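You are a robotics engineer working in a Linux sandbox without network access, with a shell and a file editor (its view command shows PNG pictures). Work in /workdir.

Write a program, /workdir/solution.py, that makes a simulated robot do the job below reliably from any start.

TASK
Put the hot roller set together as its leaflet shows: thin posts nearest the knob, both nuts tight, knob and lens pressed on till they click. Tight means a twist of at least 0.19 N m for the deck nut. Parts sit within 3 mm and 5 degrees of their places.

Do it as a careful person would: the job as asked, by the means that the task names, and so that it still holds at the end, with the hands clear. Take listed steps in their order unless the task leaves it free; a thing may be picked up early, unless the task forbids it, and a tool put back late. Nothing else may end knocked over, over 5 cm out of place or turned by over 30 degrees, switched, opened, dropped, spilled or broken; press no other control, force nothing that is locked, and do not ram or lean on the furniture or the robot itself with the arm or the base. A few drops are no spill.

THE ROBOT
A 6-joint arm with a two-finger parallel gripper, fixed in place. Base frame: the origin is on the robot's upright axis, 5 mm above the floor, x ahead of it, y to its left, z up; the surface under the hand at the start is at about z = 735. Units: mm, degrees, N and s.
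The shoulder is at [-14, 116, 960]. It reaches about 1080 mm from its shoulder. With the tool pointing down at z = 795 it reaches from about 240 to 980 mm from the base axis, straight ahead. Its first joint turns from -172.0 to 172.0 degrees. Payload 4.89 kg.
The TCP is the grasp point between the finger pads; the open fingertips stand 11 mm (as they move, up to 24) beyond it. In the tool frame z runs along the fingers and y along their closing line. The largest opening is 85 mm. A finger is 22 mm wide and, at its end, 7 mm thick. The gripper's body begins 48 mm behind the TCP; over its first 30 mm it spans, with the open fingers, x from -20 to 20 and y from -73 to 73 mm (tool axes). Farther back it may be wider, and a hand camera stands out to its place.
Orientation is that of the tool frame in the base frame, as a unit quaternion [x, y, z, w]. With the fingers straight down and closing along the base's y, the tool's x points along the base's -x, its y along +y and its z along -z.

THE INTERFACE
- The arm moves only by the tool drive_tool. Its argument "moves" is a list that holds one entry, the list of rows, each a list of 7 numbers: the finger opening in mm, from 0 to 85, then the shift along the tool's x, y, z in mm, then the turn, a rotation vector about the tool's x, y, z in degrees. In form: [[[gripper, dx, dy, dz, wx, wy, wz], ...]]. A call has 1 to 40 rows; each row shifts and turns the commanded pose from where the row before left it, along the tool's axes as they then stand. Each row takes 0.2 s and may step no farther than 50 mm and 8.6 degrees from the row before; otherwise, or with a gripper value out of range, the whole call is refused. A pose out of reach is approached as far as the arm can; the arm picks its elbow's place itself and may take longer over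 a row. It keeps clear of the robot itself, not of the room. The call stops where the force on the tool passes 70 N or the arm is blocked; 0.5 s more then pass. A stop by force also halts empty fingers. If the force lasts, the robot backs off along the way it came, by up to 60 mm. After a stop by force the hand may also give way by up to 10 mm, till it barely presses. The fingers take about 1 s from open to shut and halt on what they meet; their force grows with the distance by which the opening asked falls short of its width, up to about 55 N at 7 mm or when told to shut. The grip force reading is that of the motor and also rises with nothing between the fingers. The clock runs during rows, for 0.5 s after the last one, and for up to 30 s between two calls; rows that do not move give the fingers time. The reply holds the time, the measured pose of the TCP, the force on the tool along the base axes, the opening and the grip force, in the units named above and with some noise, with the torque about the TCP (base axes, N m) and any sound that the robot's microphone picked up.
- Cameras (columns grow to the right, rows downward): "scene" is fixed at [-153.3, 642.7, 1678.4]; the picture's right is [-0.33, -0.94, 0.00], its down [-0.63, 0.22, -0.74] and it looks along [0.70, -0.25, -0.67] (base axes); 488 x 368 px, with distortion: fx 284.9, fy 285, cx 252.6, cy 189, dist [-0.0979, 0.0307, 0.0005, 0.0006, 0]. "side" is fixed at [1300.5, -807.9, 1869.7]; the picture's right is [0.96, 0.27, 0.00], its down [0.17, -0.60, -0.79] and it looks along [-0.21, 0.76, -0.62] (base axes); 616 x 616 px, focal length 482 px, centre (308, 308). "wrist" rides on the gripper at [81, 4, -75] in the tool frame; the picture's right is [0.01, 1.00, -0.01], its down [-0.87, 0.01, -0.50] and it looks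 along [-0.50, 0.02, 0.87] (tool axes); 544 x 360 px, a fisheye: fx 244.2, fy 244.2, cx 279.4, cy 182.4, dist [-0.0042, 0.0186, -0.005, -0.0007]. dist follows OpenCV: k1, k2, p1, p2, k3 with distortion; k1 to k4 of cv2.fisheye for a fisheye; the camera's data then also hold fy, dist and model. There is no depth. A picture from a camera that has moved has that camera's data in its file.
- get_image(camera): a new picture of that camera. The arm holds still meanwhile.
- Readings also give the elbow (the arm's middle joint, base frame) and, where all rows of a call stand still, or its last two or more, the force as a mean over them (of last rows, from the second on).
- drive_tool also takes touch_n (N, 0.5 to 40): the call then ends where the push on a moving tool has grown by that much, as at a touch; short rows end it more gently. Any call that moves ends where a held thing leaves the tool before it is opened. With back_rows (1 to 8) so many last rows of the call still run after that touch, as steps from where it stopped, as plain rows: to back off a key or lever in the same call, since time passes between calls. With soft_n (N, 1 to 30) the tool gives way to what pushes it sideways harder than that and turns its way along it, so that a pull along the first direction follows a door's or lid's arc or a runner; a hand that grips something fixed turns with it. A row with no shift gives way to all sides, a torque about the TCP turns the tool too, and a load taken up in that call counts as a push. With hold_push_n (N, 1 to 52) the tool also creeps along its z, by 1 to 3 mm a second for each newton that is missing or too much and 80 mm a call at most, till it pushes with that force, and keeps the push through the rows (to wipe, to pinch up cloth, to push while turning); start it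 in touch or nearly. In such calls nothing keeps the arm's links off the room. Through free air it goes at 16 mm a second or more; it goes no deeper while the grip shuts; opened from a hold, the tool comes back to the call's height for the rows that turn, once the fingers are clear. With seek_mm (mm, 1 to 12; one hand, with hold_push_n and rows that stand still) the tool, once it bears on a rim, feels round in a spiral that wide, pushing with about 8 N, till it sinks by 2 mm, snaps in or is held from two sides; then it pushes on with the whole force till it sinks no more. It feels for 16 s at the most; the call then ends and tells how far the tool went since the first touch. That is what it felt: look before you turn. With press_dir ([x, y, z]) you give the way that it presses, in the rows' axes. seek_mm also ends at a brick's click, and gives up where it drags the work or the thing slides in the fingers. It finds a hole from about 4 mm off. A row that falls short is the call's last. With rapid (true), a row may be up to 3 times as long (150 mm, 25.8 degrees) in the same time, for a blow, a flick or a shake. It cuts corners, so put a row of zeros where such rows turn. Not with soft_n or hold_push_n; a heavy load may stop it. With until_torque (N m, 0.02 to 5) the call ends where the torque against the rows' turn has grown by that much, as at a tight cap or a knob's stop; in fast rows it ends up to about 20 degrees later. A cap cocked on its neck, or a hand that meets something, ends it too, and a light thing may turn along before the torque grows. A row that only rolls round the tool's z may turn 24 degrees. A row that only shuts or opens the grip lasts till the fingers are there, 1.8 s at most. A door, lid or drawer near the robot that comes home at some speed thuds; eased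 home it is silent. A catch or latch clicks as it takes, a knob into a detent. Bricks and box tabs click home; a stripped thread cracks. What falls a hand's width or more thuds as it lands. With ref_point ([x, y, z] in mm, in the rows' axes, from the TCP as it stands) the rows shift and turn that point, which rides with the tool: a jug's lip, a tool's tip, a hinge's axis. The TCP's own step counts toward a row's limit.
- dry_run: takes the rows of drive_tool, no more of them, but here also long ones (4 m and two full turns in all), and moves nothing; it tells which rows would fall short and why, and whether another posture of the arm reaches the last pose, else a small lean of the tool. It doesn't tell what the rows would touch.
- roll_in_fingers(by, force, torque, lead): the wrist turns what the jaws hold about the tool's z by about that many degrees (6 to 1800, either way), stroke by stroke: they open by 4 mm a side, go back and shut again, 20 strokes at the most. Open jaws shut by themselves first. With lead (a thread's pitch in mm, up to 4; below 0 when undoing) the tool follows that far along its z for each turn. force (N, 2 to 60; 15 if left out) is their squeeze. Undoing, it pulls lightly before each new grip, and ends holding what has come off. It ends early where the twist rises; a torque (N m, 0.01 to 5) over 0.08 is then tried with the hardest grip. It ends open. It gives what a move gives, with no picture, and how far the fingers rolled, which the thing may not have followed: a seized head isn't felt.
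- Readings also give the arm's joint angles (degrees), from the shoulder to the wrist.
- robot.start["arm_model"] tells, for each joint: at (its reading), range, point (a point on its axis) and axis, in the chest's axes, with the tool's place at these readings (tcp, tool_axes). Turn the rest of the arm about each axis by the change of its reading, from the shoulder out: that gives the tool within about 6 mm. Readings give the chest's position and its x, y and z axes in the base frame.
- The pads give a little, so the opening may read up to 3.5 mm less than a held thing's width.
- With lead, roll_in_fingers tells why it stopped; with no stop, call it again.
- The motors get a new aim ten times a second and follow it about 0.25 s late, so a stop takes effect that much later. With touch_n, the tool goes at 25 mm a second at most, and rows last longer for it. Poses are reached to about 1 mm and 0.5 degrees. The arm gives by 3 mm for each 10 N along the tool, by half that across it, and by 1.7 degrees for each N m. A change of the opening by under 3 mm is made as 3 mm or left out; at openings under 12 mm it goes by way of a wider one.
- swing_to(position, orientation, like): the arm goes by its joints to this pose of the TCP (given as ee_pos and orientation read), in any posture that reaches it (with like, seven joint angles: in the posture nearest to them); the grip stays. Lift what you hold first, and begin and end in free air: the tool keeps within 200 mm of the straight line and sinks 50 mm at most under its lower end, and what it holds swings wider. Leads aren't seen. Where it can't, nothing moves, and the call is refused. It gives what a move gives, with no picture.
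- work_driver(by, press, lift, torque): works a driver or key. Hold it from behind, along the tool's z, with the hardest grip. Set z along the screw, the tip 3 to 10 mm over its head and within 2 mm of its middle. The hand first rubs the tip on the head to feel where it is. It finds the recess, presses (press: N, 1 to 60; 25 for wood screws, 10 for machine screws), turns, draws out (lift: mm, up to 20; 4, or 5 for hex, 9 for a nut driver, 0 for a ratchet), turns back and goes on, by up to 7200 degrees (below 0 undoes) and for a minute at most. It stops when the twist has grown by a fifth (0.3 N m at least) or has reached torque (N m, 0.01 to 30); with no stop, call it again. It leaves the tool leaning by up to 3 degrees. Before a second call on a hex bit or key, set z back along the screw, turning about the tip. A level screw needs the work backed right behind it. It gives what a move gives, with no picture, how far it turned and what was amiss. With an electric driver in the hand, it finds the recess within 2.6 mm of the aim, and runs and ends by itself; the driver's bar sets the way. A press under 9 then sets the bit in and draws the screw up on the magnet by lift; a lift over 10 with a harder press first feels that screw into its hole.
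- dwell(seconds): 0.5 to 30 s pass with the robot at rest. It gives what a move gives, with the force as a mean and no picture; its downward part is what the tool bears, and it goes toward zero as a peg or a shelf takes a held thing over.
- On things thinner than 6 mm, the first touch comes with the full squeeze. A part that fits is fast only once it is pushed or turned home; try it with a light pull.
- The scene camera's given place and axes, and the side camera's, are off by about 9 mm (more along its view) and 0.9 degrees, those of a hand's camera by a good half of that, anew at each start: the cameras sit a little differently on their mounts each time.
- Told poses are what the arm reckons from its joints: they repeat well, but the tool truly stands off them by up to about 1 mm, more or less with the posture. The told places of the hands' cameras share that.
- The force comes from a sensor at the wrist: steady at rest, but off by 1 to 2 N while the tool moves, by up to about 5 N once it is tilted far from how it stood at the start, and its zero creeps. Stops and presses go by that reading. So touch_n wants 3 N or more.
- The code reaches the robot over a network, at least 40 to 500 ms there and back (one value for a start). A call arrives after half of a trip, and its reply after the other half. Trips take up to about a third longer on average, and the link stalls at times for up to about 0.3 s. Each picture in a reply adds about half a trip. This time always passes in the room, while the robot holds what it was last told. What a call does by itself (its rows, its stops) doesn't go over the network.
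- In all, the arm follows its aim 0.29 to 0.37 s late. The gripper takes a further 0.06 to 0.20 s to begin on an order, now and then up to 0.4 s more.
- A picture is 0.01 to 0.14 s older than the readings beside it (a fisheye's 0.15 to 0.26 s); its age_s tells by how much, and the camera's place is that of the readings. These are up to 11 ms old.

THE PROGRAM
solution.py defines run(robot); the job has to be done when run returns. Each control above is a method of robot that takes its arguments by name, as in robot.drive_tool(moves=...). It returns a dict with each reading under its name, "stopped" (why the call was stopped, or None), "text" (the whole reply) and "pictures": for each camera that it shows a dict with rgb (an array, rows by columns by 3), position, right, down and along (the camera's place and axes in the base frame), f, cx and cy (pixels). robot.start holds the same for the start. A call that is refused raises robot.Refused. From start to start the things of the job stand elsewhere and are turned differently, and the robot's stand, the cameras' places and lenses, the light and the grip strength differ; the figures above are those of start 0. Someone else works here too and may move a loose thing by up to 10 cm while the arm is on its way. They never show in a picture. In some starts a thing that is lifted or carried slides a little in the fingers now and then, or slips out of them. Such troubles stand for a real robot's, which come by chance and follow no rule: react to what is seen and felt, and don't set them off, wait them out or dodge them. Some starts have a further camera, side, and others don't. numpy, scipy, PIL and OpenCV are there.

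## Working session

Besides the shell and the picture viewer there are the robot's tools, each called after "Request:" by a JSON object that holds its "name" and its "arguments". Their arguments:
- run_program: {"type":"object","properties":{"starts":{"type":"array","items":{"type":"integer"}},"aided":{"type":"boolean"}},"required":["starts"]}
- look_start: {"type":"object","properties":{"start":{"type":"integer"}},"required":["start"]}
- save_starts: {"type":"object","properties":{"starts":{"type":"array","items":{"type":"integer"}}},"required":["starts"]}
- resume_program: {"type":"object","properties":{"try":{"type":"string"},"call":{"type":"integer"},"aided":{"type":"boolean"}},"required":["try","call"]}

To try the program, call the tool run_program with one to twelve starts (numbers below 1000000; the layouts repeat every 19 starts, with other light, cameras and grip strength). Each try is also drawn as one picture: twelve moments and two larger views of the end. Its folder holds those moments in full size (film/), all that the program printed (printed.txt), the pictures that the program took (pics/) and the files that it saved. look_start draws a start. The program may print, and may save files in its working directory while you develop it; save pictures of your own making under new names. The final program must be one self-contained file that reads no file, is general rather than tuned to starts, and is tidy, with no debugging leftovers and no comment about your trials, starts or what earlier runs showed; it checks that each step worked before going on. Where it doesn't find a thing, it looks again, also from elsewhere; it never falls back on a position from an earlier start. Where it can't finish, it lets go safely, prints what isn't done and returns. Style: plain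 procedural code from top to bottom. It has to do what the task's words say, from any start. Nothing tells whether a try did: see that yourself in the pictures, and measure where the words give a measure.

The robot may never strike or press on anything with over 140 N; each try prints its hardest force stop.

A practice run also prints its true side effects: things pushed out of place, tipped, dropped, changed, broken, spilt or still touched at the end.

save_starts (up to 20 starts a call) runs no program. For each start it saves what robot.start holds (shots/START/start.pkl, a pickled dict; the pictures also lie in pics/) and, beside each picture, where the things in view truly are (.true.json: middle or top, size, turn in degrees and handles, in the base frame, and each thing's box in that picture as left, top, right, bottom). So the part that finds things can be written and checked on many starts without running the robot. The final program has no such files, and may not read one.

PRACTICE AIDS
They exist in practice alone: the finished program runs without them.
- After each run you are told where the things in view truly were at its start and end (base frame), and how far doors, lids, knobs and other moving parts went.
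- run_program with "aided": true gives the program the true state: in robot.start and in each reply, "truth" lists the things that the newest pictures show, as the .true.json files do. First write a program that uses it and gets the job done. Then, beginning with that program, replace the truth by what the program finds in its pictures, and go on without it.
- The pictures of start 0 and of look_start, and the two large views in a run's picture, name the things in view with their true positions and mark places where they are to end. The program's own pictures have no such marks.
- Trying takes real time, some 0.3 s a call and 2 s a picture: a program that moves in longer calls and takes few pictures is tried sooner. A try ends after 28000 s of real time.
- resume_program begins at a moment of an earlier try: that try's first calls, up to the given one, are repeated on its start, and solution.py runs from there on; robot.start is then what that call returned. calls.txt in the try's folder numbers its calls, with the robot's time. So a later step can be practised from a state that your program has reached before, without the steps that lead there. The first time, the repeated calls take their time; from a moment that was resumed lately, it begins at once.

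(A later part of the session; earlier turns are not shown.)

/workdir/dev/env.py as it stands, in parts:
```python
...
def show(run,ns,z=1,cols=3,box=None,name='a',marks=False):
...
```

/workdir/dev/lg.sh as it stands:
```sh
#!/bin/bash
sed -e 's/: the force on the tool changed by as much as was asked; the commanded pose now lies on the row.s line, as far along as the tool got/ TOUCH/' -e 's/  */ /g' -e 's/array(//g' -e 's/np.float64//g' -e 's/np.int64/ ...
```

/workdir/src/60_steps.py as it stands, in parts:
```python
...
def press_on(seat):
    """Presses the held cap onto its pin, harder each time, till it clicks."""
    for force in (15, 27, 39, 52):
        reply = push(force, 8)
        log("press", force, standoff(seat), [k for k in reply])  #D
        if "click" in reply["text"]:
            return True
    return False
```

```bash
cd /workdir; dev/lg.sh 010_start4 | grep -E "arc|torque |tight|TIGHT|press|PRESS|CHECK |sought|pushed|sound|heard|lens|knob|lid|cpu" | cut -c1-210 | sed "s/\['stopped.*//"; for s in 6 7 12; do echo == $s; dev/lg.sh 010_start$s | grep -E "stopped" | grep -v -E "TOUCH|torque grew" | cut -c1-380; done; for s in 8 11; do dev/lg.sh 010_start$s | head -1; done
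```

```text
[23 42s] stock knob [514.29 282.28] 0.0 0.78 
[23 42s] stock lens [581.49 288.41] 0.0 0.74 
[23 42s] stock lid [903.77 314.69] 85.1 0.5 ERR[-1.23 -1.31 1.5 ] 0.1 truetilt 0
[40 83s] CHECK thin heater 0.85 [-0.1 0.32 0.57 0.13 -0.03 -0.17] ERR[-0.74 -0.15 1.5 ] -0.2 truetilt 0
[57 108s] CHECK medium heater 0.874 [-0.38 0.11 0.78 0.18 -0.11 0.24] ERR[-0.59 -0.05 1.5 ] -0.2 truetilt 0
[74 133s] CHECK thick heater 0.904 [ 0.18 0.67 1.03 0.42 0.04 -0.14] ERR[-0.41 -0.86 1.5 ] -0.1 truetilt 0
[91 163s] CHECK deck 0.992 [-0.24 0.68 0.55 -0.27 -0.12 0.11] ERR[-0.48 -0.15 1.46] -0.2 truetilt 0
[104 185s] arc 145.0 2.637 86.797
[149 296s] > {'until_torque': 0.12} F [0.5, 0.8, 0.4] M [-0.12, 0.05, -0.18] open 26.4 stopped in row 5: the torque grew by the amount asked; the commanded pose is now the measured one
[151 299s] torque 0.24
[152 300s] torque 0.29
[153 301s] torque 0.32
[154 302s] torque 0.29
[155 303s] torque 0.37
[155 303s] tight 0.37 -0.058
[155 303s] TIGHTEN 0.37
[159 308s] CHECK nut 0.952 [-0.07 -0.04 -0.07 -0.42 -0.16 0. ] ERR[ 360.18 -120.68 32.97] truetilt 0
[172 331s] arc 150.0 2.421 61.181
[214 441s] > {'until_torque': 0.12} F [-0.1, 1.5, 0.3] M [-0.12, 0.01, -0.15] open 26.4 stopped in row 17: the torque grew by the amount asked; the commanded pose is now the measured one
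[216 444s] torque 0.18
[217 445s] torque 0.19
[218 446s] torque 0.23
[219 447s] torque 0.31
[220 448s] torque 0.27
[221 450s] torque 0.31
[222 451s] torque 0.42
[222 451s] tight 0.42 0.017
[222 451s] TIGHTEN 0.42
[226 456s] CHECK nut 0.786 [ 0.03 -0.14 -0.02 -0.02 0.07 0. ] ERR[ 0.01 -0.73 0.97] truetilt 0
[241 479s] pushed [ 0.3 0.14 25.54 -0.02 -0.2 0.04]
[243 486s] sought [-1.93 0.75 2.75 -0.5 0.27 0.07]
[248 493s] > {'hold_push_n': 7, 'press_dir': [-0.145, 0.005, 0.989]} F [-0.68, 1.38, 3.29] M [-0.11, -0.19, 0.04] open 33.9 
[249 494s] pushed [ 0.12 -0.01 21.44 -0.04 -0.41 0.1 ]
[250 498s] > {'hold_push_n': 8, 'seek_mm': 3, 'press_dir': [-0.145, 0.003, 0.989]} F [-0.5, 1.06, 4.34] M [-0.1, 0.01, 0.03] open 33.9 the tool went since the first touch: [-0.6, 0.5, -17.7] | stopped in row 4:
[251 499s] sought [-1.07 0. 3.35 -0.5 0.17 0.04]
[256 507s] > {'hold_push_n': 7, 'press_dir': [-0.189, 0.002, 0.982]} F [-2.44, 1.01, 4.62] M [-0.12, -0.03, 0.02] open 33.9 
[257 508s] pushed [ 0.98 -0.24 21.87 0.1 -0.31 -0.04]
[258 512s] > {'hold_push_n': 8, 'seek_mm': 3, 'press_dir': [-0.187, 0.001, 0.982]} F [-1.52, 0.65, 5.36] M [-0.02, -0.08, 0.0] open 33.9 the tool went since the first touch: [-0.9, 0.1, -18.1] | stopped in row 
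[259 513s] sought [ 0.86 -0.37 3.62 -0.29 -1.04 0.07]
[264 520s] > {'hold_push_n': 7, 'press_dir': [-0.204, 0.006, 0.979]} F [-1.66, 1.11, 4.42] M [-0.14, -0.07, 0.03] open 33.9 
[265 521s] pushed [ 0.63 0.22 20.6 -0.32 -0.22 0.08]
[266 526s] > {'hold_push_n': 8, 'seek_mm': 3, 'press_dir': [-0.203, 0.008, 0.979]} F [-1.09, 0.75, 4.91] M [-0.01, -0.09, 0.01] open 33.9 the tool went since the first touch: [-0.4, 0.6, -16.8] | stopped in row
[267 527s] sought [-0.18 0.76 3.8 -0.21 -0.25 0.07]
[271 532s] CHECK large roller 0.718 [-0.7 0.26 1.69 -0.67 -0.79 -0. ] ERR[ 1.02 -1.87 0.59] truetilt 0
[286 556s] pushed [ 0.9 -0.54 27.55 -0.3 -0.48 -0.02]
[288 564s] sought [-0.02 0.07 23.16 0.49 -0.67 -0.1 ]
[294 572s] pushed [ 0.96 -0.11 27.65 -0.15 -0.64 -0.1 ]
[296 584s] sought [ 0.02 -0.58 19.43 0.09 -1.45 -0.75]
[302 592s] pushed [ 1.09 -0.27 27.71 -0.04 -0.51 -0.1 ]
[304 599s] sought [ 0.82 -0.05 22.49 0.3 -1.81 -0.17]
[310 607s] pushed [ 0.78 -0.22 27.11 -0.34 -0.51 0.15]
[312 614s] sought [ 0.26 -0.16 22.88 -0.43 -1.43 0.06]
[316 619s] CHECK large roller 0.741 [-0.37 0.06 1.49 -0.78 -0.85 -0. ] ERR[ 0.05 -1.14 0.59] truetilt 0
[331 644s] pushed [ 0.03 -0.07 22.57 -0.22 0.18 -0.07]
[333 665s] sought [-1.74 1.96 1.18 0.25 -0.27 -1.13]
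[337 672s] CHECK large roller 0.757 [-0.78 0.33 0.87 -1.1 -0.52 0. ] ERR[ 1.08 -1.38 0.59] truetilt 0
[352 693s] pushed [ 0.66 -0.24 38.91 -0.2 -0.2 -0.35]
[354 718s] sought [ 1.76 0.75 -0.39 0.17 1.54 -1.62]
[358 724s] CHECK medium roller 0.755 [ 0.97 0.58 0.96 -0.06 -0.55 0. ] ERR[-1.31 -1.69 0.59] truetilt 0
[373 747s] pushed [ 1.08 -0.68 37.6 -0.35 -0.28 -0.28]
[375 759s] sought [-0.56 -0.46 1.2 -0.05 -1.13 -0.25]
[379 764s] CHECK medium roller 0.765 [-0.43 0.08 0.62 -1.23 -0.91 -0. ] ERR[ 0.52 -1.92 0.59] truetilt 0
[394 787s] pushed [ 0.46 -0.41 40.48 -0.23 -0.3 0.12]
[396 800s] sought [-0.23 -0.24 2.6 0.39 -0.28 0.1 ]
[401 808s] > {'hold_push_n': 7, 'press_dir': [-0.16, -0.006, 0.987]} F [-1.83, 1.06, 5.6] M [-0.16, 0.0, 0.04] open 27.9 
[402 808s] pushed [ 0.81 -0.53 24.89 -0.41 -0.32 0.1 ]
[403 814s] > {'hold_push_n': 8, 'seek_mm': 3, 'press_dir': [-0.157, -0.003, 0.988]} F [-0.91, 0.87, 5.24] M [-0.05, -0.01, 0.02] open 27.9 the tool went since the first touch: [-0.8, 1.0, -21.3] | stopped in ro
[404 814s] sought [ 0.49 -0.09 3.35 -0.93 -0.97 -0.27]
[409 822s] > {'hold_push_n': 7, 'press_dir': [-0.188, 0.001, 0.982]} F [-0.62, 0.61, 4.16] M [-0.14, -0.03, 0.03] open 27.9 
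[410 822s] pushed [ 0.24 -0.45 24.12 -0.22 0.01 0.06]
[411 828s] > {'hold_push_n': 8, 'seek_mm': 3, 'press_dir': [-0.189, -0.001, 0.982]} F [-0.95, 1.01, 5.97] M [-0.06, -0.02, 0.01] open 27.9 the tool went since the first touch: [-0.5, 0.4, -20.7] | stopped in ro
[412 828s] sought [-0.13 -0.17 3.8 -0.43 -0.15 -0.3 ]
[417 836s] > {'hold_push_n': 7, 'press_dir': [-0.22, -0.001, 0.976]} F [-1.85, 0.78, 4.16] M [-0.08, -0.09, 0.01] open 27.9 
[418 836s] pushed [ 0.14 0.05 21.77 -0.06 -0.12 0.16]
[419 841s] > {'hold_push_n': 8, 'seek_mm': 3, 'press_dir': [-0.222, -0.003, 0.975]} F [-1.24, 0.68, 5.03] M [-0.1, -0.1, 0.01] open 27.9 the tool went since the first touch: [-1.1, 0.6, -18.2] | stopped in row 
[420 842s] sought [-1.1 0.95 3.1 0.3 0.01 -0.37]
[424 847s] CHECK medium roller 0.796 [-0.65 0.56 1.07 -0.99 -0.68 -0. ] ERR[ 0.61 -2.39 0.59] truetilt 0
[439 869s] pushed [ 0.77 -0.97 43.14 -0.35 -0.25 -0.11]
[441 877s] sought [ 1.14 -0.39 0.03 0.33 0.29 0.11]
[445 882s] CHECK small roller 0.819 [-0.06 0.24 0.36 -0.96 -1.28 0. ] ERR[ 1.44 -0.84 0.59] truetilt 0
[460 906s] pushed [ 1.05 -0.99 37.33 0.12 -0.23 0.09]
[462 929s] sought [-1.28 1. 1.43 1.15 0.52 -0.42]
[466 934s] CHECK small roller 0.809 [ 0.26 0.31 0.47 -1.15 -0.95 0. ] ERR[ 0.39 -1.71 0.59] truetilt 0
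[481 958s] pushed [ 0.64 -0.85 39.84 -0.08 -0.03 0.24]
[483 982s] sought [-0.17 -1.15 0.06 0.3 1.72 -0.35]
[487 988s] CHECK small roller 0.819 [ 0.15 -0.9 0.1 -0.81 -0.38 -0. ] ERR[-0.03 -0.43 0.59] truetilt 0
[487 988s] plan lens 13.999 ([ 0. , 0. , 27.51, 23.49, -178.46, -0. ]), ((15.690440738381596), 12, 0.0), (-85.0, -118.0, 28.5, (75)))
[489 993s] relocate lens 0.77 [1.93 0.26 0. 0. 0. 0. ] 
[494 1001s] held lens 0.72 [ 1.53 -0.03 0.69 0. 1.65 -0. ] tilt 1.91 
[496 1004s] held lens 0.7 [ 0.09 0. 0.09 -0. 0.03 0. ] tilt 0.27 
[498 1006s] held lens 0.69 [-0.02 0.04 -0.01 -0. -0.01 0.02] tilt 0.08 
[502 1011s] pushed [ 0.24 0.3 2.2 -0.22 -0.15 0.15]
[502 1011s] SET lens True
[504 1014s] press 15 [ 0.3 0.42 2.1 -0.22 -0.15 0.15] 
[505 1017s] > {'hold_push_n': 27} F [-6.85, 2.66, 23.62] M [-0.06, 0.31, 0.0] open 15.9 heard: snap
[506 1018s] press 27 [-0.06 0.25 1.1 -0.11 -0.11 0.15] 
[508 1021s] press 39 [ 1.15 0.73 -3.3 0. -0.08 0.04] 
[510 1024s] press 52 [ 1.3 0.74 -3.39 0.08 0.06 0.15] 
[510 1024s] PRESS False
[511 1024s] held lens 0.57 [-0.7 0.07 -0.72 -0.01 -0.21 0.04] tilt 0.26 
[515 1031s] CHECK lens 0.625 [ 0.38 0.44 1.16 -0.15 1.06 -0. ] 
[515 1031s] plan knob 10.977 ([ 0. , 0. , 28.11, 23.49, -178.46, -0. ]), ((25.748415570677494), 12, 0.0), (80.0, -118.0, 28.5, (60)))
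[517 1034s] relocate knob 0.89 [-0.45 0.12 0. 0. 0. 0. ] 
[522 1043s] held knob 0.77 [ 0.1 -0.06 0.04 0.01 -0.31 0.01] tilt 0.36 
[524 1046s] held knob 0.67 [ 0.21 -0.05 0.01 0.01 -0.23 0.01] tilt 0.32 
[526 1049s] held knob 0.6 [-0.03 0.08 0.14 -0. 0.06 -0. ] tilt 0.15 
[530 1054s] pushed [ 0.14 0.17 9.25 -0.03 0.33 -0.16]
[531 1058s] > {'hold_push_n': 8, 'seek_mm': 3} F [-1.76, 1.02, 6.84] M [-0.13, -0.04, 0.01] open 26.1 the tool went since the first touch: [-1.8, 0.0, -7.9] | heard: snap | stopped in row 4: it sank and bears a
[532 1058s] sought [-1.62 -0.73 1.54 -0.18 0.39 -0.16]
[532 1058s] SET knob True
[534 1062s] press 15 [-1.52 -0.81 1.44 -0.34 0.19 -0.05] 
[536 1065s] press 27 [-1.51 -0.79 1.24 -0.14 0.29 -0.16] 
[538 1068s] press 39 [ 0.06 -0.34 -4.65 0.26 -0.03 -0.05] 
[540 1072s] press 52 [ 0.09 -0.27 -4.75 0.42 -0.09 0.06] 
[540 1072s] PRESS False
[541 1072s] held knob 0.68 [-1.4 -0.03 -1.96 0. -2.36 0.02] tilt 2.7 
[545 1078s] CHECK knob 0.98 [-0.56 -0.31 1.29 0.43 -0.93 -0. ] 
[545 1078s] plan lid 11.261 ([ 0. , 1.93, 100.22, 123.13, 123.13, -8.61]), ((28.56464852372034), 12, 5.666666666666666), (0, 0, 32.0, (180)))
[547 1082s] relocate lid 0.29 [ 1.26 -0.74 0. 0. 0. 0.05] ERR[-0.38 -0.12 1.5 ] 0.2 truetilt 0
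[552 1090s] held lid 0.39 [-0.01 -0.42 3.6 0.19 -0.27 -0.38] tilt 0.25 ERR[-0.55 -0.33 -2.99] 0.5 truetilt 0
[554 1094s] held lid 0.66 [-0.15 -0.19 0.28 0.03 0.09 0.19] tilt 0.08 ERR[-1.15 -0.05 -2.99] 0.4 truetilt 0
[556 1095s] held lid 0.63 [ 0.19 -0.03 -0.3 0.03 -0.21 -0. ] tilt 0.31 ERR[-1.23 0.08 -2.48] -0.1 truetilt 0
[558 1102s] SET lid True
[562 1106s] CHECK lid 0.684 [ 0.27 -0.74 -3.86 -0.02 0.33 -0.17] ERR[-0.83 -1.03 0.69] -0.2 truetilt 0
[562 1106s] cpu 37.123
== 6
[80 164s] > {} F [-0.3, -0.8, -1.2] M [0.13, -0.03, -0.02] open 10.5 stopped in row 6: the held thing left the tool; the commanded pose is now the measured one
[107 216s] > {'hold_push_n': 8, 'seek_mm': 3} F [-0.8, -1.71, 7.56] M [0.05, 0.01, -0.01] open 26.5 the tool went since the first touch: [0.0, 0.2, -0.1] | stopped in row 4: it sank and bears again, or is held from two sides; the commanded pose is now the measured one
[115 230s] > {'hold_push_n': 8, 'seek_mm': 3} F [-1.71, -0.96, 7.62] M [0.13, -0.08, -0.02] open 26.5 the tool went since the first touch: [-1.1, -0.8, -0.1] | stopped in row 4: it sank and bears again, or is held from two sides; the commanded pose is now the measured one
[123 245s] > {'hold_push_n': 8, 'seek_mm': 3} F [-1.47, -2.2, 7.45] M [0.1, -0.05, -0.01] open 26.5 the tool went since the first touch: [-0.5, -0.7, -0.1] | stopped in row 4: it sank and bears again, or is held from two sides; the commanded pose is now the measured one
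[131 260s] > {'hold_push_n': 8, 'seek_mm': 3} F [-0.64, -1.65, 7.65] M [0.1, -0.02, -0.01] open 26.5 the tool went since the first touch: [-0.1, -0.2, -0.1] | stopped in row 4: it sank and bears again, or is held from two sides; the commanded pose is now the measured one
[221 485s] > {'hold_push_n': 8, 'seek_mm': 3} F [0.22, -1.49, 7.41] M [0.11, -0.03, 0.02] open 26.5 the tool went since the first touch: [0.5, 0.1, -0.1] | stopped in row 4: it sank and bears again, or is held from two sides; the commanded pose is now the measured one
[229 499s] > {'hold_push_n': 8, 'seek_mm': 3} F [1.64, -2.11, 7.9] M [0.02, 0.13, -0.01] open 26.5 the tool went since the first touch: [0.5, 0.7, -0.1] | stopped in row 4: it sank and bears again, or is held from two sides; the commanded pose is now the measured one
[387 869s] > {'hold_push_n': 8, 'seek_mm': 3} F [3.12, -1.82, 4.7] M [0.05, -0.04, -0.01] open 28.1 the tool went since the first touch: [4.6, 0.1, -0.4] | stopped in row 4: it sank and bears again, or is held from two sides; the commanded pose is now the measured one
[442 971s] > {'hold_push_n': 8, 'seek_mm': 3} F [-0.18, -0.56, 4.43] M [0.04, 0.08, 0.01] open 21.8 the tool went since the first touch: [0.0, -1.7, -50.7] | stopped in row 4: it sank and bears again, or is held from two sides; the commanded pose is now the measured one
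[480 1042s] > {'hold_push_n': 8, 'seek_mm': 3} F [-1.37, -0.96, 6.73] M [0.14, -0.06, 0.01] open 16.0 the tool went since the first touch: [-0.2, -0.7, 0.2] | stopped in row 4: it sank and bears again, or is held from two sides; the commanded pose is now the measured one
[483 1046s] press 15 [-0.38 -0.49 2.75 0.58 0.17 0.26] ['stopped', 'text', 'clock', 'ee_pos', 'orientation', 'contact_force', 'mean force', 'moment', 'opening', 'grip_force', 'joint angles', 'elbow', "joints allow a turn about the tool's z of", 'chest position', 'chest axes', 'truth', 'pictures']
[485 1050s] press 27 [-0.37 -0.47 1.46 0.34 0.26 0.23] ['stopped', 'text', 'clock', 'ee_pos', 'orientation', 'contact_force', 'mean force', 'moment', 'opening', 'grip_force', 'joint angles', 'elbow', "joints allow a turn about the tool's z of", 'chest position', 'chest axes', 'heard', 'truth', 'pictures']
[487 1054s] press 39 [ 0.24 0.34 -2.04 0.16 -0.06 0.11] ['stopped', 'text', 'clock', 'ee_pos', 'orientation', 'contact_force', 'mean force', 'moment', 'opening', 'grip_force', 'joint angles', 'elbow', "joints allow a turn about the tool's z of", 'chest position', 'chest axes', 'truth', 'pictures']
[489 1057s] press 52 [ 0.15 0.39 -2.04 0.09 0.03 0.11] ['stopped', 'text', 'clock', 'ee_pos', 'orientation', 'contact_force', 'mean force', 'moment', 'opening', 'grip_force', 'joint angles', 'elbow', "joints allow a turn about the tool's z of", 'chest position', 'chest axes', 'truth', 'pictures']
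[511 1094s] press 15 [ 0.04 -0.73 1.73 0.16 -0.12 -0.21] ['stopped', 'text', 'clock', 'ee_pos', 'orientation', 'contact_force', 'mean force', 'moment', 'opening', 'grip_force', 'joint angles', 'elbow', "joints allow a turn about the tool's z of", 'chest position', 'chest axes', 'heard', 'truth', 'pictures']
[513 1097s] press 27 [ 0.21 -0.7 1.63 0.13 -0.28 -0.09] ['stopped', 'text', 'clock', 'ee_pos', 'orientation', 'contact_force', 'mean force', 'moment', 'opening', 'grip_force', 'joint angles', 'elbow', "joints allow a turn about the tool's z of", 'chest position', 'chest axes', 'truth', 'pictures']
[515 1101s] press 39 [ 0.81 -0.14 -3.47 0.46 -0.74 -0.2 ] ['stopped', 'text', 'clock', 'ee_pos', 'orientation', 'contact_force', 'mean force', 'moment', 'opening', 'grip_force', 'joint angles', 'elbow', "joints allow a turn about the tool's z of", 'chest position', 'chest axes', 'truth', 'pictures']
[517 1104s] press 52 [ 1.08 0.01 -3.58 0.6 -0.93 0.14] ['stopped', 'text', 'clock', 'ee_pos', 'orientation', 'contact_force', 'mean force', 'moment', 'opening', 'grip_force', 'joint angles', 'elbow', "joints allow a turn about the tool's z of", 'chest position', 'chest axes', 'truth', 'pictures']
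== 7
[251 522s] > {'hold_push_n': 8, 'seek_mm': 3} F [-0.12, -0.05, 2.74] M [0.02, -0.06, 0.0] open 34.9 the tool went since the first touch: [0.8, 0.4, -47.7] | stopped in row 4: it sank and bears again, or is held from two sides; the commanded pose is now the measured one
[272 559s] > {'hold_push_n': 8, 'seek_mm': 3} F [1.84, 3.87, 2.5] M [0.09, -0.06, 0.0] open 33.6 the tool went since the first touch: [0.4, -0.1, -9.2] | stopped in row 4: it sank and bears again, or is held from two sides; the commanded pose is now the measured one
[293 602s] > {'hold_push_n': 8, 'seek_mm': 3} F [2.93, -1.06, 4.22] M [0.0, 0.0, -0.02] open 34.0 the tool went since the first touch: [2.7, 0.7, 0.1] | stopped in row 4: it sank and bears again, or is held from two sides; the commanded pose is now the measured one
[314 646s] > {'hold_push_n': 8, 'seek_mm': 3} F [3.25, 1.27, 4.93] M [-0.06, -0.02, -0.02] open 28.3 the tool went since the first touch: [1.3, 1.9, 0.0] | stopped in row 4: it sank and bears again, or is held from two sides; the commanded pose is now the measured one
[327 667s] > {} F [0.2, -0.2, 0.1] M [0.03, 0.05, -0.01] open 0.0 heard: thud | stopped in row 5: the held thing left the tool; the commanded pose is now the measured one
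[327 667s] go stopped clock: 667.4
stopped in row 5: the held thing left the tool; the commanded pose is now the measured one
[380 816s] > {'hold_push_n': 8, 'seek_mm': 3} F [0.07, -0.23, 3.77] M [0.0, -0.02, -0.01] open 28.3 the tool went since the first touch: [0.2, -0.4, -47.3] | stopped in row 4: it sank and bears again, or is held from two sides; the commanded pose is now the measured one
[401 853s] > {'hold_push_n': 8, 'seek_mm': 3} F [0.78, 0.04, 3.64] M [0.02, -0.07, -0.03] open 22.5 the tool went since the first touch: [-0.7, -0.2, -44.0] | stopped in row 4: it sank and bears again, or is held from two sides; the commanded pose is now the measured one
[463 996s] press 15 [-0.35 -0. 1.68 -0.25 0.08 -0.19] ['stopped', 'text', 'clock', 'ee_pos', 'orientation', 'contact_force', 'mean force', 'moment', 'opening', 'grip_force', 'joint angles', 'elbow', "joints allow a turn about the tool's z of", 'chest position', 'chest axes', 'heard', 'truth', 'pictures']
[465 999s] press 27 [-0.26 -0.1 1.78 -0.32 0.17 -0.19] ['stopped', 'text', 'clock', 'ee_pos', 'orientation', 'contact_force', 'mean force', 'moment', 'opening', 'grip_force', 'joint angles', 'elbow', "joints allow a turn about the tool's z of", 'chest position', 'chest axes', 'truth', 'pictures']
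[467 1003s] press 39 [-0.32 -0.23 1.58 -0.32 0.17 -0.19] ['stopped', 'text', 'clock', 'ee_pos', 'orientation', 'contact_force', 'mean force', 'moment', 'opening', 'grip_force', 'joint angles', 'elbow', "joints allow a turn about the tool's z of", 'chest position', 'chest axes', 'truth', 'pictures']
[469 1006s] press 52 [ 0.26 0.91 -1.83 -0.16 0.15 -0.19] ['stopped', 'text', 'clock', 'ee_pos', 'orientation', 'contact_force', 'mean force', 'moment', 'opening', 'grip_force', 'joint angles', 'elbow', "joints allow a turn about the tool's z of", 'chest position', 'chest axes', 'truth', 'pictures']
[491 1041s] press 15 [ 0.43 -0.43 3.07 0.01 0. 0.31] ['stopped', 'text', 'clock', 'ee_pos', 'orientation', 'contact_force', 'mean force', 'moment', 'opening', 'grip_force', 'joint angles', 'elbow', "joints allow a turn about the tool's z of", 'chest position', 'chest axes', 'truth', 'pictures']
[493 1044s] press 27 [ 0.54 -0.45 2.97 0.11 -0.07 0.31] ['stopped', 'text', 'clock', 'ee_pos', 'orientation', 'contact_force', 'mean force', 'moment', 'opening', 'grip_force', 'joint angles', 'elbow', "joints allow a turn about the tool's z of", 'chest position', 'chest axes', 'truth', 'pictures']
[495 1048s] press 39 [ 0.57 -0.4 2.87 0.2 -0.13 0.31] ['stopped', 'text', 'clock', 'ee_pos', 'orientation', 'contact_force', 'mean force', 'moment', 'opening', 'grip_force', 'joint angles', 'elbow', "joints allow a turn about the tool's z of", 'chest position', 'chest axes', 'truth', 'pictures']
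[497 1051s] press 52 [ 1.03 0.01 -2.63 0.39 -0.26 0.31] ['stopped', 'text', 'clock', 'ee_pos', 'orientation', 'contact_force', 'mean force', 'moment', 'opening', 'grip_force', 'joint angles', 'elbow', "joints allow a turn about the tool's z of", 'chest position', 'chest axes', 'truth', 'pictures']
[518 1100s] > {'hold_push_n': 8, 'seek_mm': 3} F [-1.21, -3.01, 4.59] M [-0.06, -0.09, -0.14] open 29.6 the tool went since the first touch: [-2.1, -4.1, -3.5] | stopped in row 4: it sank and bears again, or is held from two sides; the commanded pose is now the measured one
[526 1116s] > {'hold_push_n': 8, 'seek_mm': 3} F [0.56, 1.7, 4.16] M [0.08, 0.01, 0.02] open 29.6 the tool went since the first touch: [-1.6, -2.7, -5.7] | stopped in row 4: it sank and bears again, or is held from two sides; the commanded pose is now the measured one
== 12
[46 97s] > {} F [0.2, 0.6, -0.1] M [-0.09, 0.02, -0.02] open 0.0 stopped in row 7: the held thing left the tool; the commanded pose is now the measured one
[99 186s] > {} F [0.2, 0.3, 0.1] M [-0.08, 0.05, 0.01] open 0.0 heard: thud | stopped in row 4: the held thing left the tool; the commanded pose is now the measured one
[99 186s] go stopped clock: 186.1
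stopped in row 4: the held thing left the tool; the commanded pose is now the measured one
[313 696s] > {'hold_push_n': 8, 'seek_mm': 3} F [-0.42, 0.43, 4.65] M [0.03, 0.07, 0.05] open 32.1 the tool went since the first touch: [-6.4, 2.6, -43.0] | stopped in row 4: it sank and bears again, or is held from two sides; the commanded pose is now the measured one
[321 714s] > {'hold_push_n': 8, 'seek_mm': 3} F [0.03, 0.21, 5.32] M [-0.04, 0.09, 0.03] open 32.1 the tool went since the first touch: [-7.3, 1.6, -43.3] | stopped in row 4: it sank and bears again, or is held from two sides; the commanded pose is now the measured one
[329 732s] > {'hold_push_n': 8, 'seek_mm': 3} F [-0.22, -0.48, 5.89] M [-0.13, 0.1, 0.05] open 32.1 the tool went since the first touch: [-2.2, 1.2, -23.3] | stopped in row 4: it sank and bears again, or is held from two sides; the commanded pose is now the measured one
[337 747s] > {'hold_push_n': 8, 'seek_mm': 3} F [1.73, -0.48, 5.91] M [-0.09, 0.11, 0.04] open 31.5 the tool went since the first touch: [-0.8, 1.1, -19.1] | stopped in row 4: it sank and bears again, or is held from two sides; the commanded pose is now the measured one
[358 782s] > {'hold_push_n': 8, 'seek_mm': 3} F [0.96, -1.55, 6.43] M [-0.11, -0.03, 0.03] open 32.4 the tool went since the first touch: [-1.0, 0.0, -7.2] | stopped in row 4: it sank and bears again, or is held from two sides; the commanded pose is now the measured one
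[366 796s] > {'hold_push_n': 8, 'seek_mm': 3} F [1.55, 0.21, 5.46] M [-0.09, -0.03, 0.05] open 32.4 the tool went since the first touch: [-0.8, 1.5, -16.8] | stopped in row 4: it sank and bears again, or is held from two sides; the commanded pose is now the measured one
[374 811s] > {'hold_push_n': 8, 'seek_mm': 3} F [2.34, -1.16, 5.42] M [-0.09, 0.05, 0.05] open 32.4 the tool went since the first touch: [-1.1, 1.0, -17.6] | stopped in row 4: it sank and bears again, or is held from two sides; the commanded pose is now the measured one
[382 826s] > {'hold_push_n': 8, 'seek_mm': 3, 'press_dir': [-0.171, -0.001, 0.985]} F [0.24, 0.92, 4.87] M [-0.09, 0.12, 0.05] open 32.4 the tool went since the first touch: [-0.8, 0.7, -17.3] | stopped in row 4: it sank and bears again, or is held from two sides; the commanded pose is now the measured one
[454 949s] > {'hold_push_n': 8, 'seek_mm': 3} F [1.38, 0.62, 3.87] M [-0.07, 0.14, 0.04] open 20.7 the tool went since the first touch: [0.1, 0.8, -44.0] | stopped in row 4: it sank and bears again, or is held from two sides; the commanded pose is now the measured one
[475 989s] > {'hold_push_n': 8, 'seek_mm': 3} F [2.77, -0.41, 4.3] M [-0.03, 0.09, 0.06] open 20.7 the tool went since the first touch: [0.4, 0.1, -41.4] | stopped in row 4: it sank and bears again, or is held from two sides; the commanded pose is now the measured one
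[517 1079s] > {'hold_push_n': 8, 'seek_mm': 3} F [0.34, 0.65, 7.66] M [-0.14, 0.14, 0.04] open 15.3 the tool went since the first touch: [2.7, 1.7, -7.9] | stopped in row 4: it sank and bears again, or is held from two sides; the commanded pose is now the measured one
[520 1084s] press 15 [ 2.96 3.57 1.03 0.11 -0.54 0.07] ['stopped', 'text', 'clock', 'ee_pos', 'orientation', 'contact_force', 'mean force', 'moment', 'opening', 'grip_force', 'joint angles', 'elbow', "joints allow a turn about the tool's z of", 'chest position', 'chest axes', 'truth', 'pictures']
[522 1087s] press 27 [ 3.04 3.81 1.03 0.2 -0.48 0.07] ['stopped', 'text', 'clock', 'ee_pos', 'orientation', 'contact_force', 'mean force', 'moment', 'opening', 'grip_force', 'joint angles', 'elbow', "joints allow a turn about the tool's z of", 'chest position', 'chest axes', 'truth', 'pictures']
[524 1090s] press 39 [ 3.6 4.16 1.03 0.26 -0.58 0.07] ['stopped', 'text', 'clock', 'ee_pos', 'orientation', 'contact_force', 'mean force', 'moment', 'opening', 'grip_force', 'joint angles', 'elbow', "joints allow a turn about the tool's z of", 'chest position', 'chest axes', 'truth', 'pictures']
[526 1094s] press 52 [ 4.05 4.75 0.83 0.17 -0.64 0.07] ['stopped', 'text', 'clock', 'ee_pos', 'orientation', 'contact_force', 'mean force', 'moment', 'opening', 'grip_force', 'joint angles', 'elbow', "joints allow a turn about the tool's z of", 'chest position', 'chest axes', 'truth', 'pictures']
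[555 1161s] > {'hold_push_n': 8, 'seek_mm': 3} F [1.7, 0.81, 8.36] M [-0.05, 0.07, 0.04] open 24.9 the tool went since the first touch: [-6.8, 1.0, -4.6] | stopped in row 4: it sank and bears again, or is held from two sides; the commanded pose is now the measured one
[563 1180s] > {'hold_push_n': 8, 'seek_mm': 3} F [1.33, 0.34, 8.37] M [-0.06, 0.14, 0.06] open 24.9 the tool went since the first touch: [-5.7, 0.3, -3.9] | stopped in row 4: it sank and bears again, or is held from two sides; the commanded pose is now the measured one
[571 1198s] > {'hold_push_n': 8, 'seek_mm': 3} F [0.18, -0.08, 8.75] M [-0.18, 0.14, 0.07] open 24.3 the tool went since the first touch: [-3.2, 0.6, -3.6] | stopped in row 4: it sank and bears again, or is held from two sides; the commanded pose is now the measured one
[574 1202s] press 15 [-3.27 -1.97 3.65 -0.5 -0.5 0.24] ['stopped', 'text', 'clock', 'ee_pos', 'orientation', 'contact_force', 'mean force', 'moment', 'opening', 'grip_force', 'joint angles', 'elbow', "joints allow a turn about the tool's z of", 'chest position', 'chest axes', 'truth', 'pictures']
[576 1205s] press 27 [-3.29 -2.05 3.65 -0.56 -0.66 0.25] ['stopped', 'text', 'clock', 'ee_pos', 'orientation', 'contact_force', 'mean force', 'moment', 'opening', 'grip_force', 'joint angles', 'elbow', "joints allow a turn about the tool's z of", 'chest position', 'chest axes', 'truth', 'pictures']
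[578 1209s] press 39 [-3.3 -2.01 3.55 -0.35 -0.82 0.48] ['stopped', 'text', 'clock', 'ee_pos', 'orientation', 'contact_force', 'mean force', 'moment', 'opening', 'grip_force', 'joint angles', 'elbow', "joints allow a turn about the tool's z of", 'chest position', 'chest axes', 'truth', 'pictures']
[580 1212s] press 52 [-3.28 -2.13 3.14 -0.31 -0.92 0.48] ['stopped', 'text', 'clock', 'ee_pos', 'orientation', 'contact_force', 'mean force', 'moment', 'opening', 'grip_force', 'joint angles', 'elbow', "joints allow a turn about the tool's z of", 'chest position', 'chest axes', 'truth', 'pictures']
[23 47s] calibrated 5 0.312 0.933 757.725 [ 1.85 -6.34 -33.11 -1.49 -0.88 -0.13] ERR[ -5.69 -12.29 20.05] 179.9 truetilt 0
[23 45s] calibrated 5 0.366 0.982 758.278 [ 0.54 25.67 -7.63 -0.65 -0.36 -1.35] ERR[16.48 26.5 13.82] 0.2 truetilt 0
```

```bash
cd /workdir && sed -i "s/, \[k for k in reply\])  #D/)  #D/" src/60_steps.py; sed -i 's|-e .s/  \*/ /g.|-e "s/; the commanded pose is now the measured one//" -e "s/it sank and bears again, or is held from two sides/SANK/" -e "s/the tool went since the first touch/went/" -e "s/  */ /g"|' dev/lg.sh; dev/lg.sh 010_start4 | awk -F'[][ ]' '$2>=226 && $2<=246' | cut -c1-170; dev/lg.sh 010_start7 | grep -E "held .*roller" | head -12| cut -c1-170;  python3 -c "
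exec(open('dev/env.py').read())
show('010_start4',[233,237,245,348,435,556],2.2,3,(170,80,390,300),marks=True)"; ls -l --time-style=full-iso runs/010_start*/film.png | cut -c30-
```

```text
[226 456s] case 0.98 [0.33 0.01 0. 0. 0. 0. ] ERR[-0.45 -0.79 1.38] -0.2 truetilt 0
[226 456s] CHECK nut 0.786 [ 0.03 -0.14 -0.02 -0.02 0.07 0. ] ERR[ 0.01 -0.73 0.97] truetilt 0
[226 456s] plan large roller 6.038 ([ 0. , 0. , 57.63, 46.59, 173.87, 0. ]), ((34.19711442980604), 12, 0.0), (-54.0, 54.0, 32.0, (90)))
[228 461s] relocate large roller 0.7 [-0.19 0.04 0. 0. 0. 0. ] ERR[-0.89 -0.09 1.4 ] truetilt 0
[230 465s] > {'touch_n': 8} F [-0.1, 0.4, 0.2] M [-0.06, 0.0, 0.02] open 45.9 
[231 467s] gripped 33.9 34.197 [0.28 0.06 0.46 0.28 0.16 0.02]
[233 469s] held large roller 0.65 [ 0.22 0.01 -0.64 -0. -0.19 -0. ] tilt 0.24 ERR[-0.41 -0.4 1.61] truetilt 0
[235 472s] held large roller 0.57 [ 1.75 -0.17 -0.24 -0. -4.69 0. ] tilt 4.83 ERR[-0.56 -0.99 2.09] truetilt 0
[235 472s] case 0.98 [-0.27 0.17 0. 0. 0. 0.01] ERR[-0.26 -0.54 1.38] -0.2 truetilt 0
[237 473s] held large roller 0.64 [ 0.46 -0.05 -0.56 -0.03 -0.22 -0.15] tilt 0.51 ERR[ 0.16 -0.66 2.65] truetilt 5
[237 473s] case 0.99 [-0.47 0.12 0. 0. 0. 0.06] ERR[-0.11 -0.11 1.38] -0.1 truetilt 0
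[239 477s] > {'touch_n': 4} F [-0.6, 1.0, -1.9] M [-0.26, -0.14, 0.05] open 33.9 stopped in row 9 TOUCH
[239 477s] touch [ 0.9 -0.16 27.93 -0.15 -0.28 0.05]
[240 478s] > {'hold_push_n': 7} F [-0.04, -0.09, 3.88] M [-0.28, -0.14, 0.04] open 33.9 
[241 479s] pushed [ 0.3 0.14 25.54 -0.02 -0.2 0.04]
[242 485s] > {'hold_push_n': 8, 'seek_mm': 3} F [0.78, -0.52, 3.54] M [-0.06, 0.02, 0.02] open 33.9 went: [-1.9, 1.2, -22.8] | stopped in row 4: SANK
[243 486s] sought [-1.93 0.75 2.75 -0.5 0.27 0.07]
[245 488s] held large roller 0.64 [ 1.06 0.09 -0.15 -0.01 -3.46 0. ] tilt 3.49 ERR[-0.47 -0.63 3.12] truetilt 1
[245 488s] case 1.0 [ 0.24 -0.1 0. 0. 0. -0.02] ERR[-0.22 -0.33 1.38] -0.1 truetilt 0
[242 505s] held large roller 0.61 [ 0.24 0.27 -0.64 -0. -0.07 -0.02] tilt 0.19 ERR[-0.46 0.16 0.39] truetilt 0
[244 508s] held large roller 0.57 [-0.98 0.15 0.71 0.03 -2.29 0.04] tilt 2.48 ERR[ 1.09 1.52 -0.73] truetilt 0
[246 510s] held large roller 0.55 [-0.15 0.07 0.2 0. -0. -0.01] tilt 0.45 ERR[ 0.97 2.06 -0.37] truetilt 2
[263 540s] held large roller 0.64 [-0.12 0.14 -0.58 -0.04 0.07 0.01] tilt 0.09 ERR[-0.56 -0.04 0.43] truetilt 0
[265 544s] held large roller 0.55 [ 0.26 -0.02 -0.48 -0.03 -1.16 -0.01] tilt 1.38 ERR[-0.73 0.55 1.24] truetilt 0
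[267 546s] held large roller 0.59 [-0.18 -0.15 -0.09 0.09 -1.63 0.11] tilt 1.82 ERR[-0.33 0.74 0.72] truetilt 1
[284 579s] held large roller 0.65 [ 0. 0.24 -0.81 -0.05 0.1 0.01] tilt 0.13 ERR[-0.6 0.98 0.54] truetilt 0
[286 582s] held large roller 0.58 [ 0.09 0.07 0.07 0.04 -0.13 0. ] tilt 0.13 ERR[-1. 0.41 0.26] truetilt 0
[288 584s] held large roller 0.53 [-0.84 0.09 0.96 0.06 -2.51 0.07] tilt 2.5 ERR[0.97 0.16 0.14] truetilt 0
[305 621s] held medium roller 0.64 [ 0.06 0.2 -0.41 -0.05 0.1 -0. ] tilt 0.1 ERR[-0.93 0.64 0.19] truetilt 0
[307 624s] held medium roller 0.62 [-0. 0.03 0.19 0.03 -0.06 -0. ] tilt 0.23 ERR[-0.72 0.04 0.49] truetilt 0
[309 626s] held medium roller 0.53 [-0.5 0.04 0.48 0.02 -2.92 0.02] tilt 3.14 ERR[ 1.41 0.77 -0.37] truetilt 0
306 1970-01-01 00:00:00.000000000 +0000 runs/010_start11/film.png
523 1970-01-01 00:00:00.000000000 +0000 runs/010_start12/film.png
182 1970-01-01 00:00:00.000000000 +0000 runs/010_start4/film.png
925 1970-01-01 00:00:00.000000000 +0000 runs/010_start6/film.png
331 1970-01-01 00:00:00.000000000 +0000 runs/010_start7/film.png
942 1970-01-01 00:00:00.000000000 +0000 runs/010_start8/film.png
```

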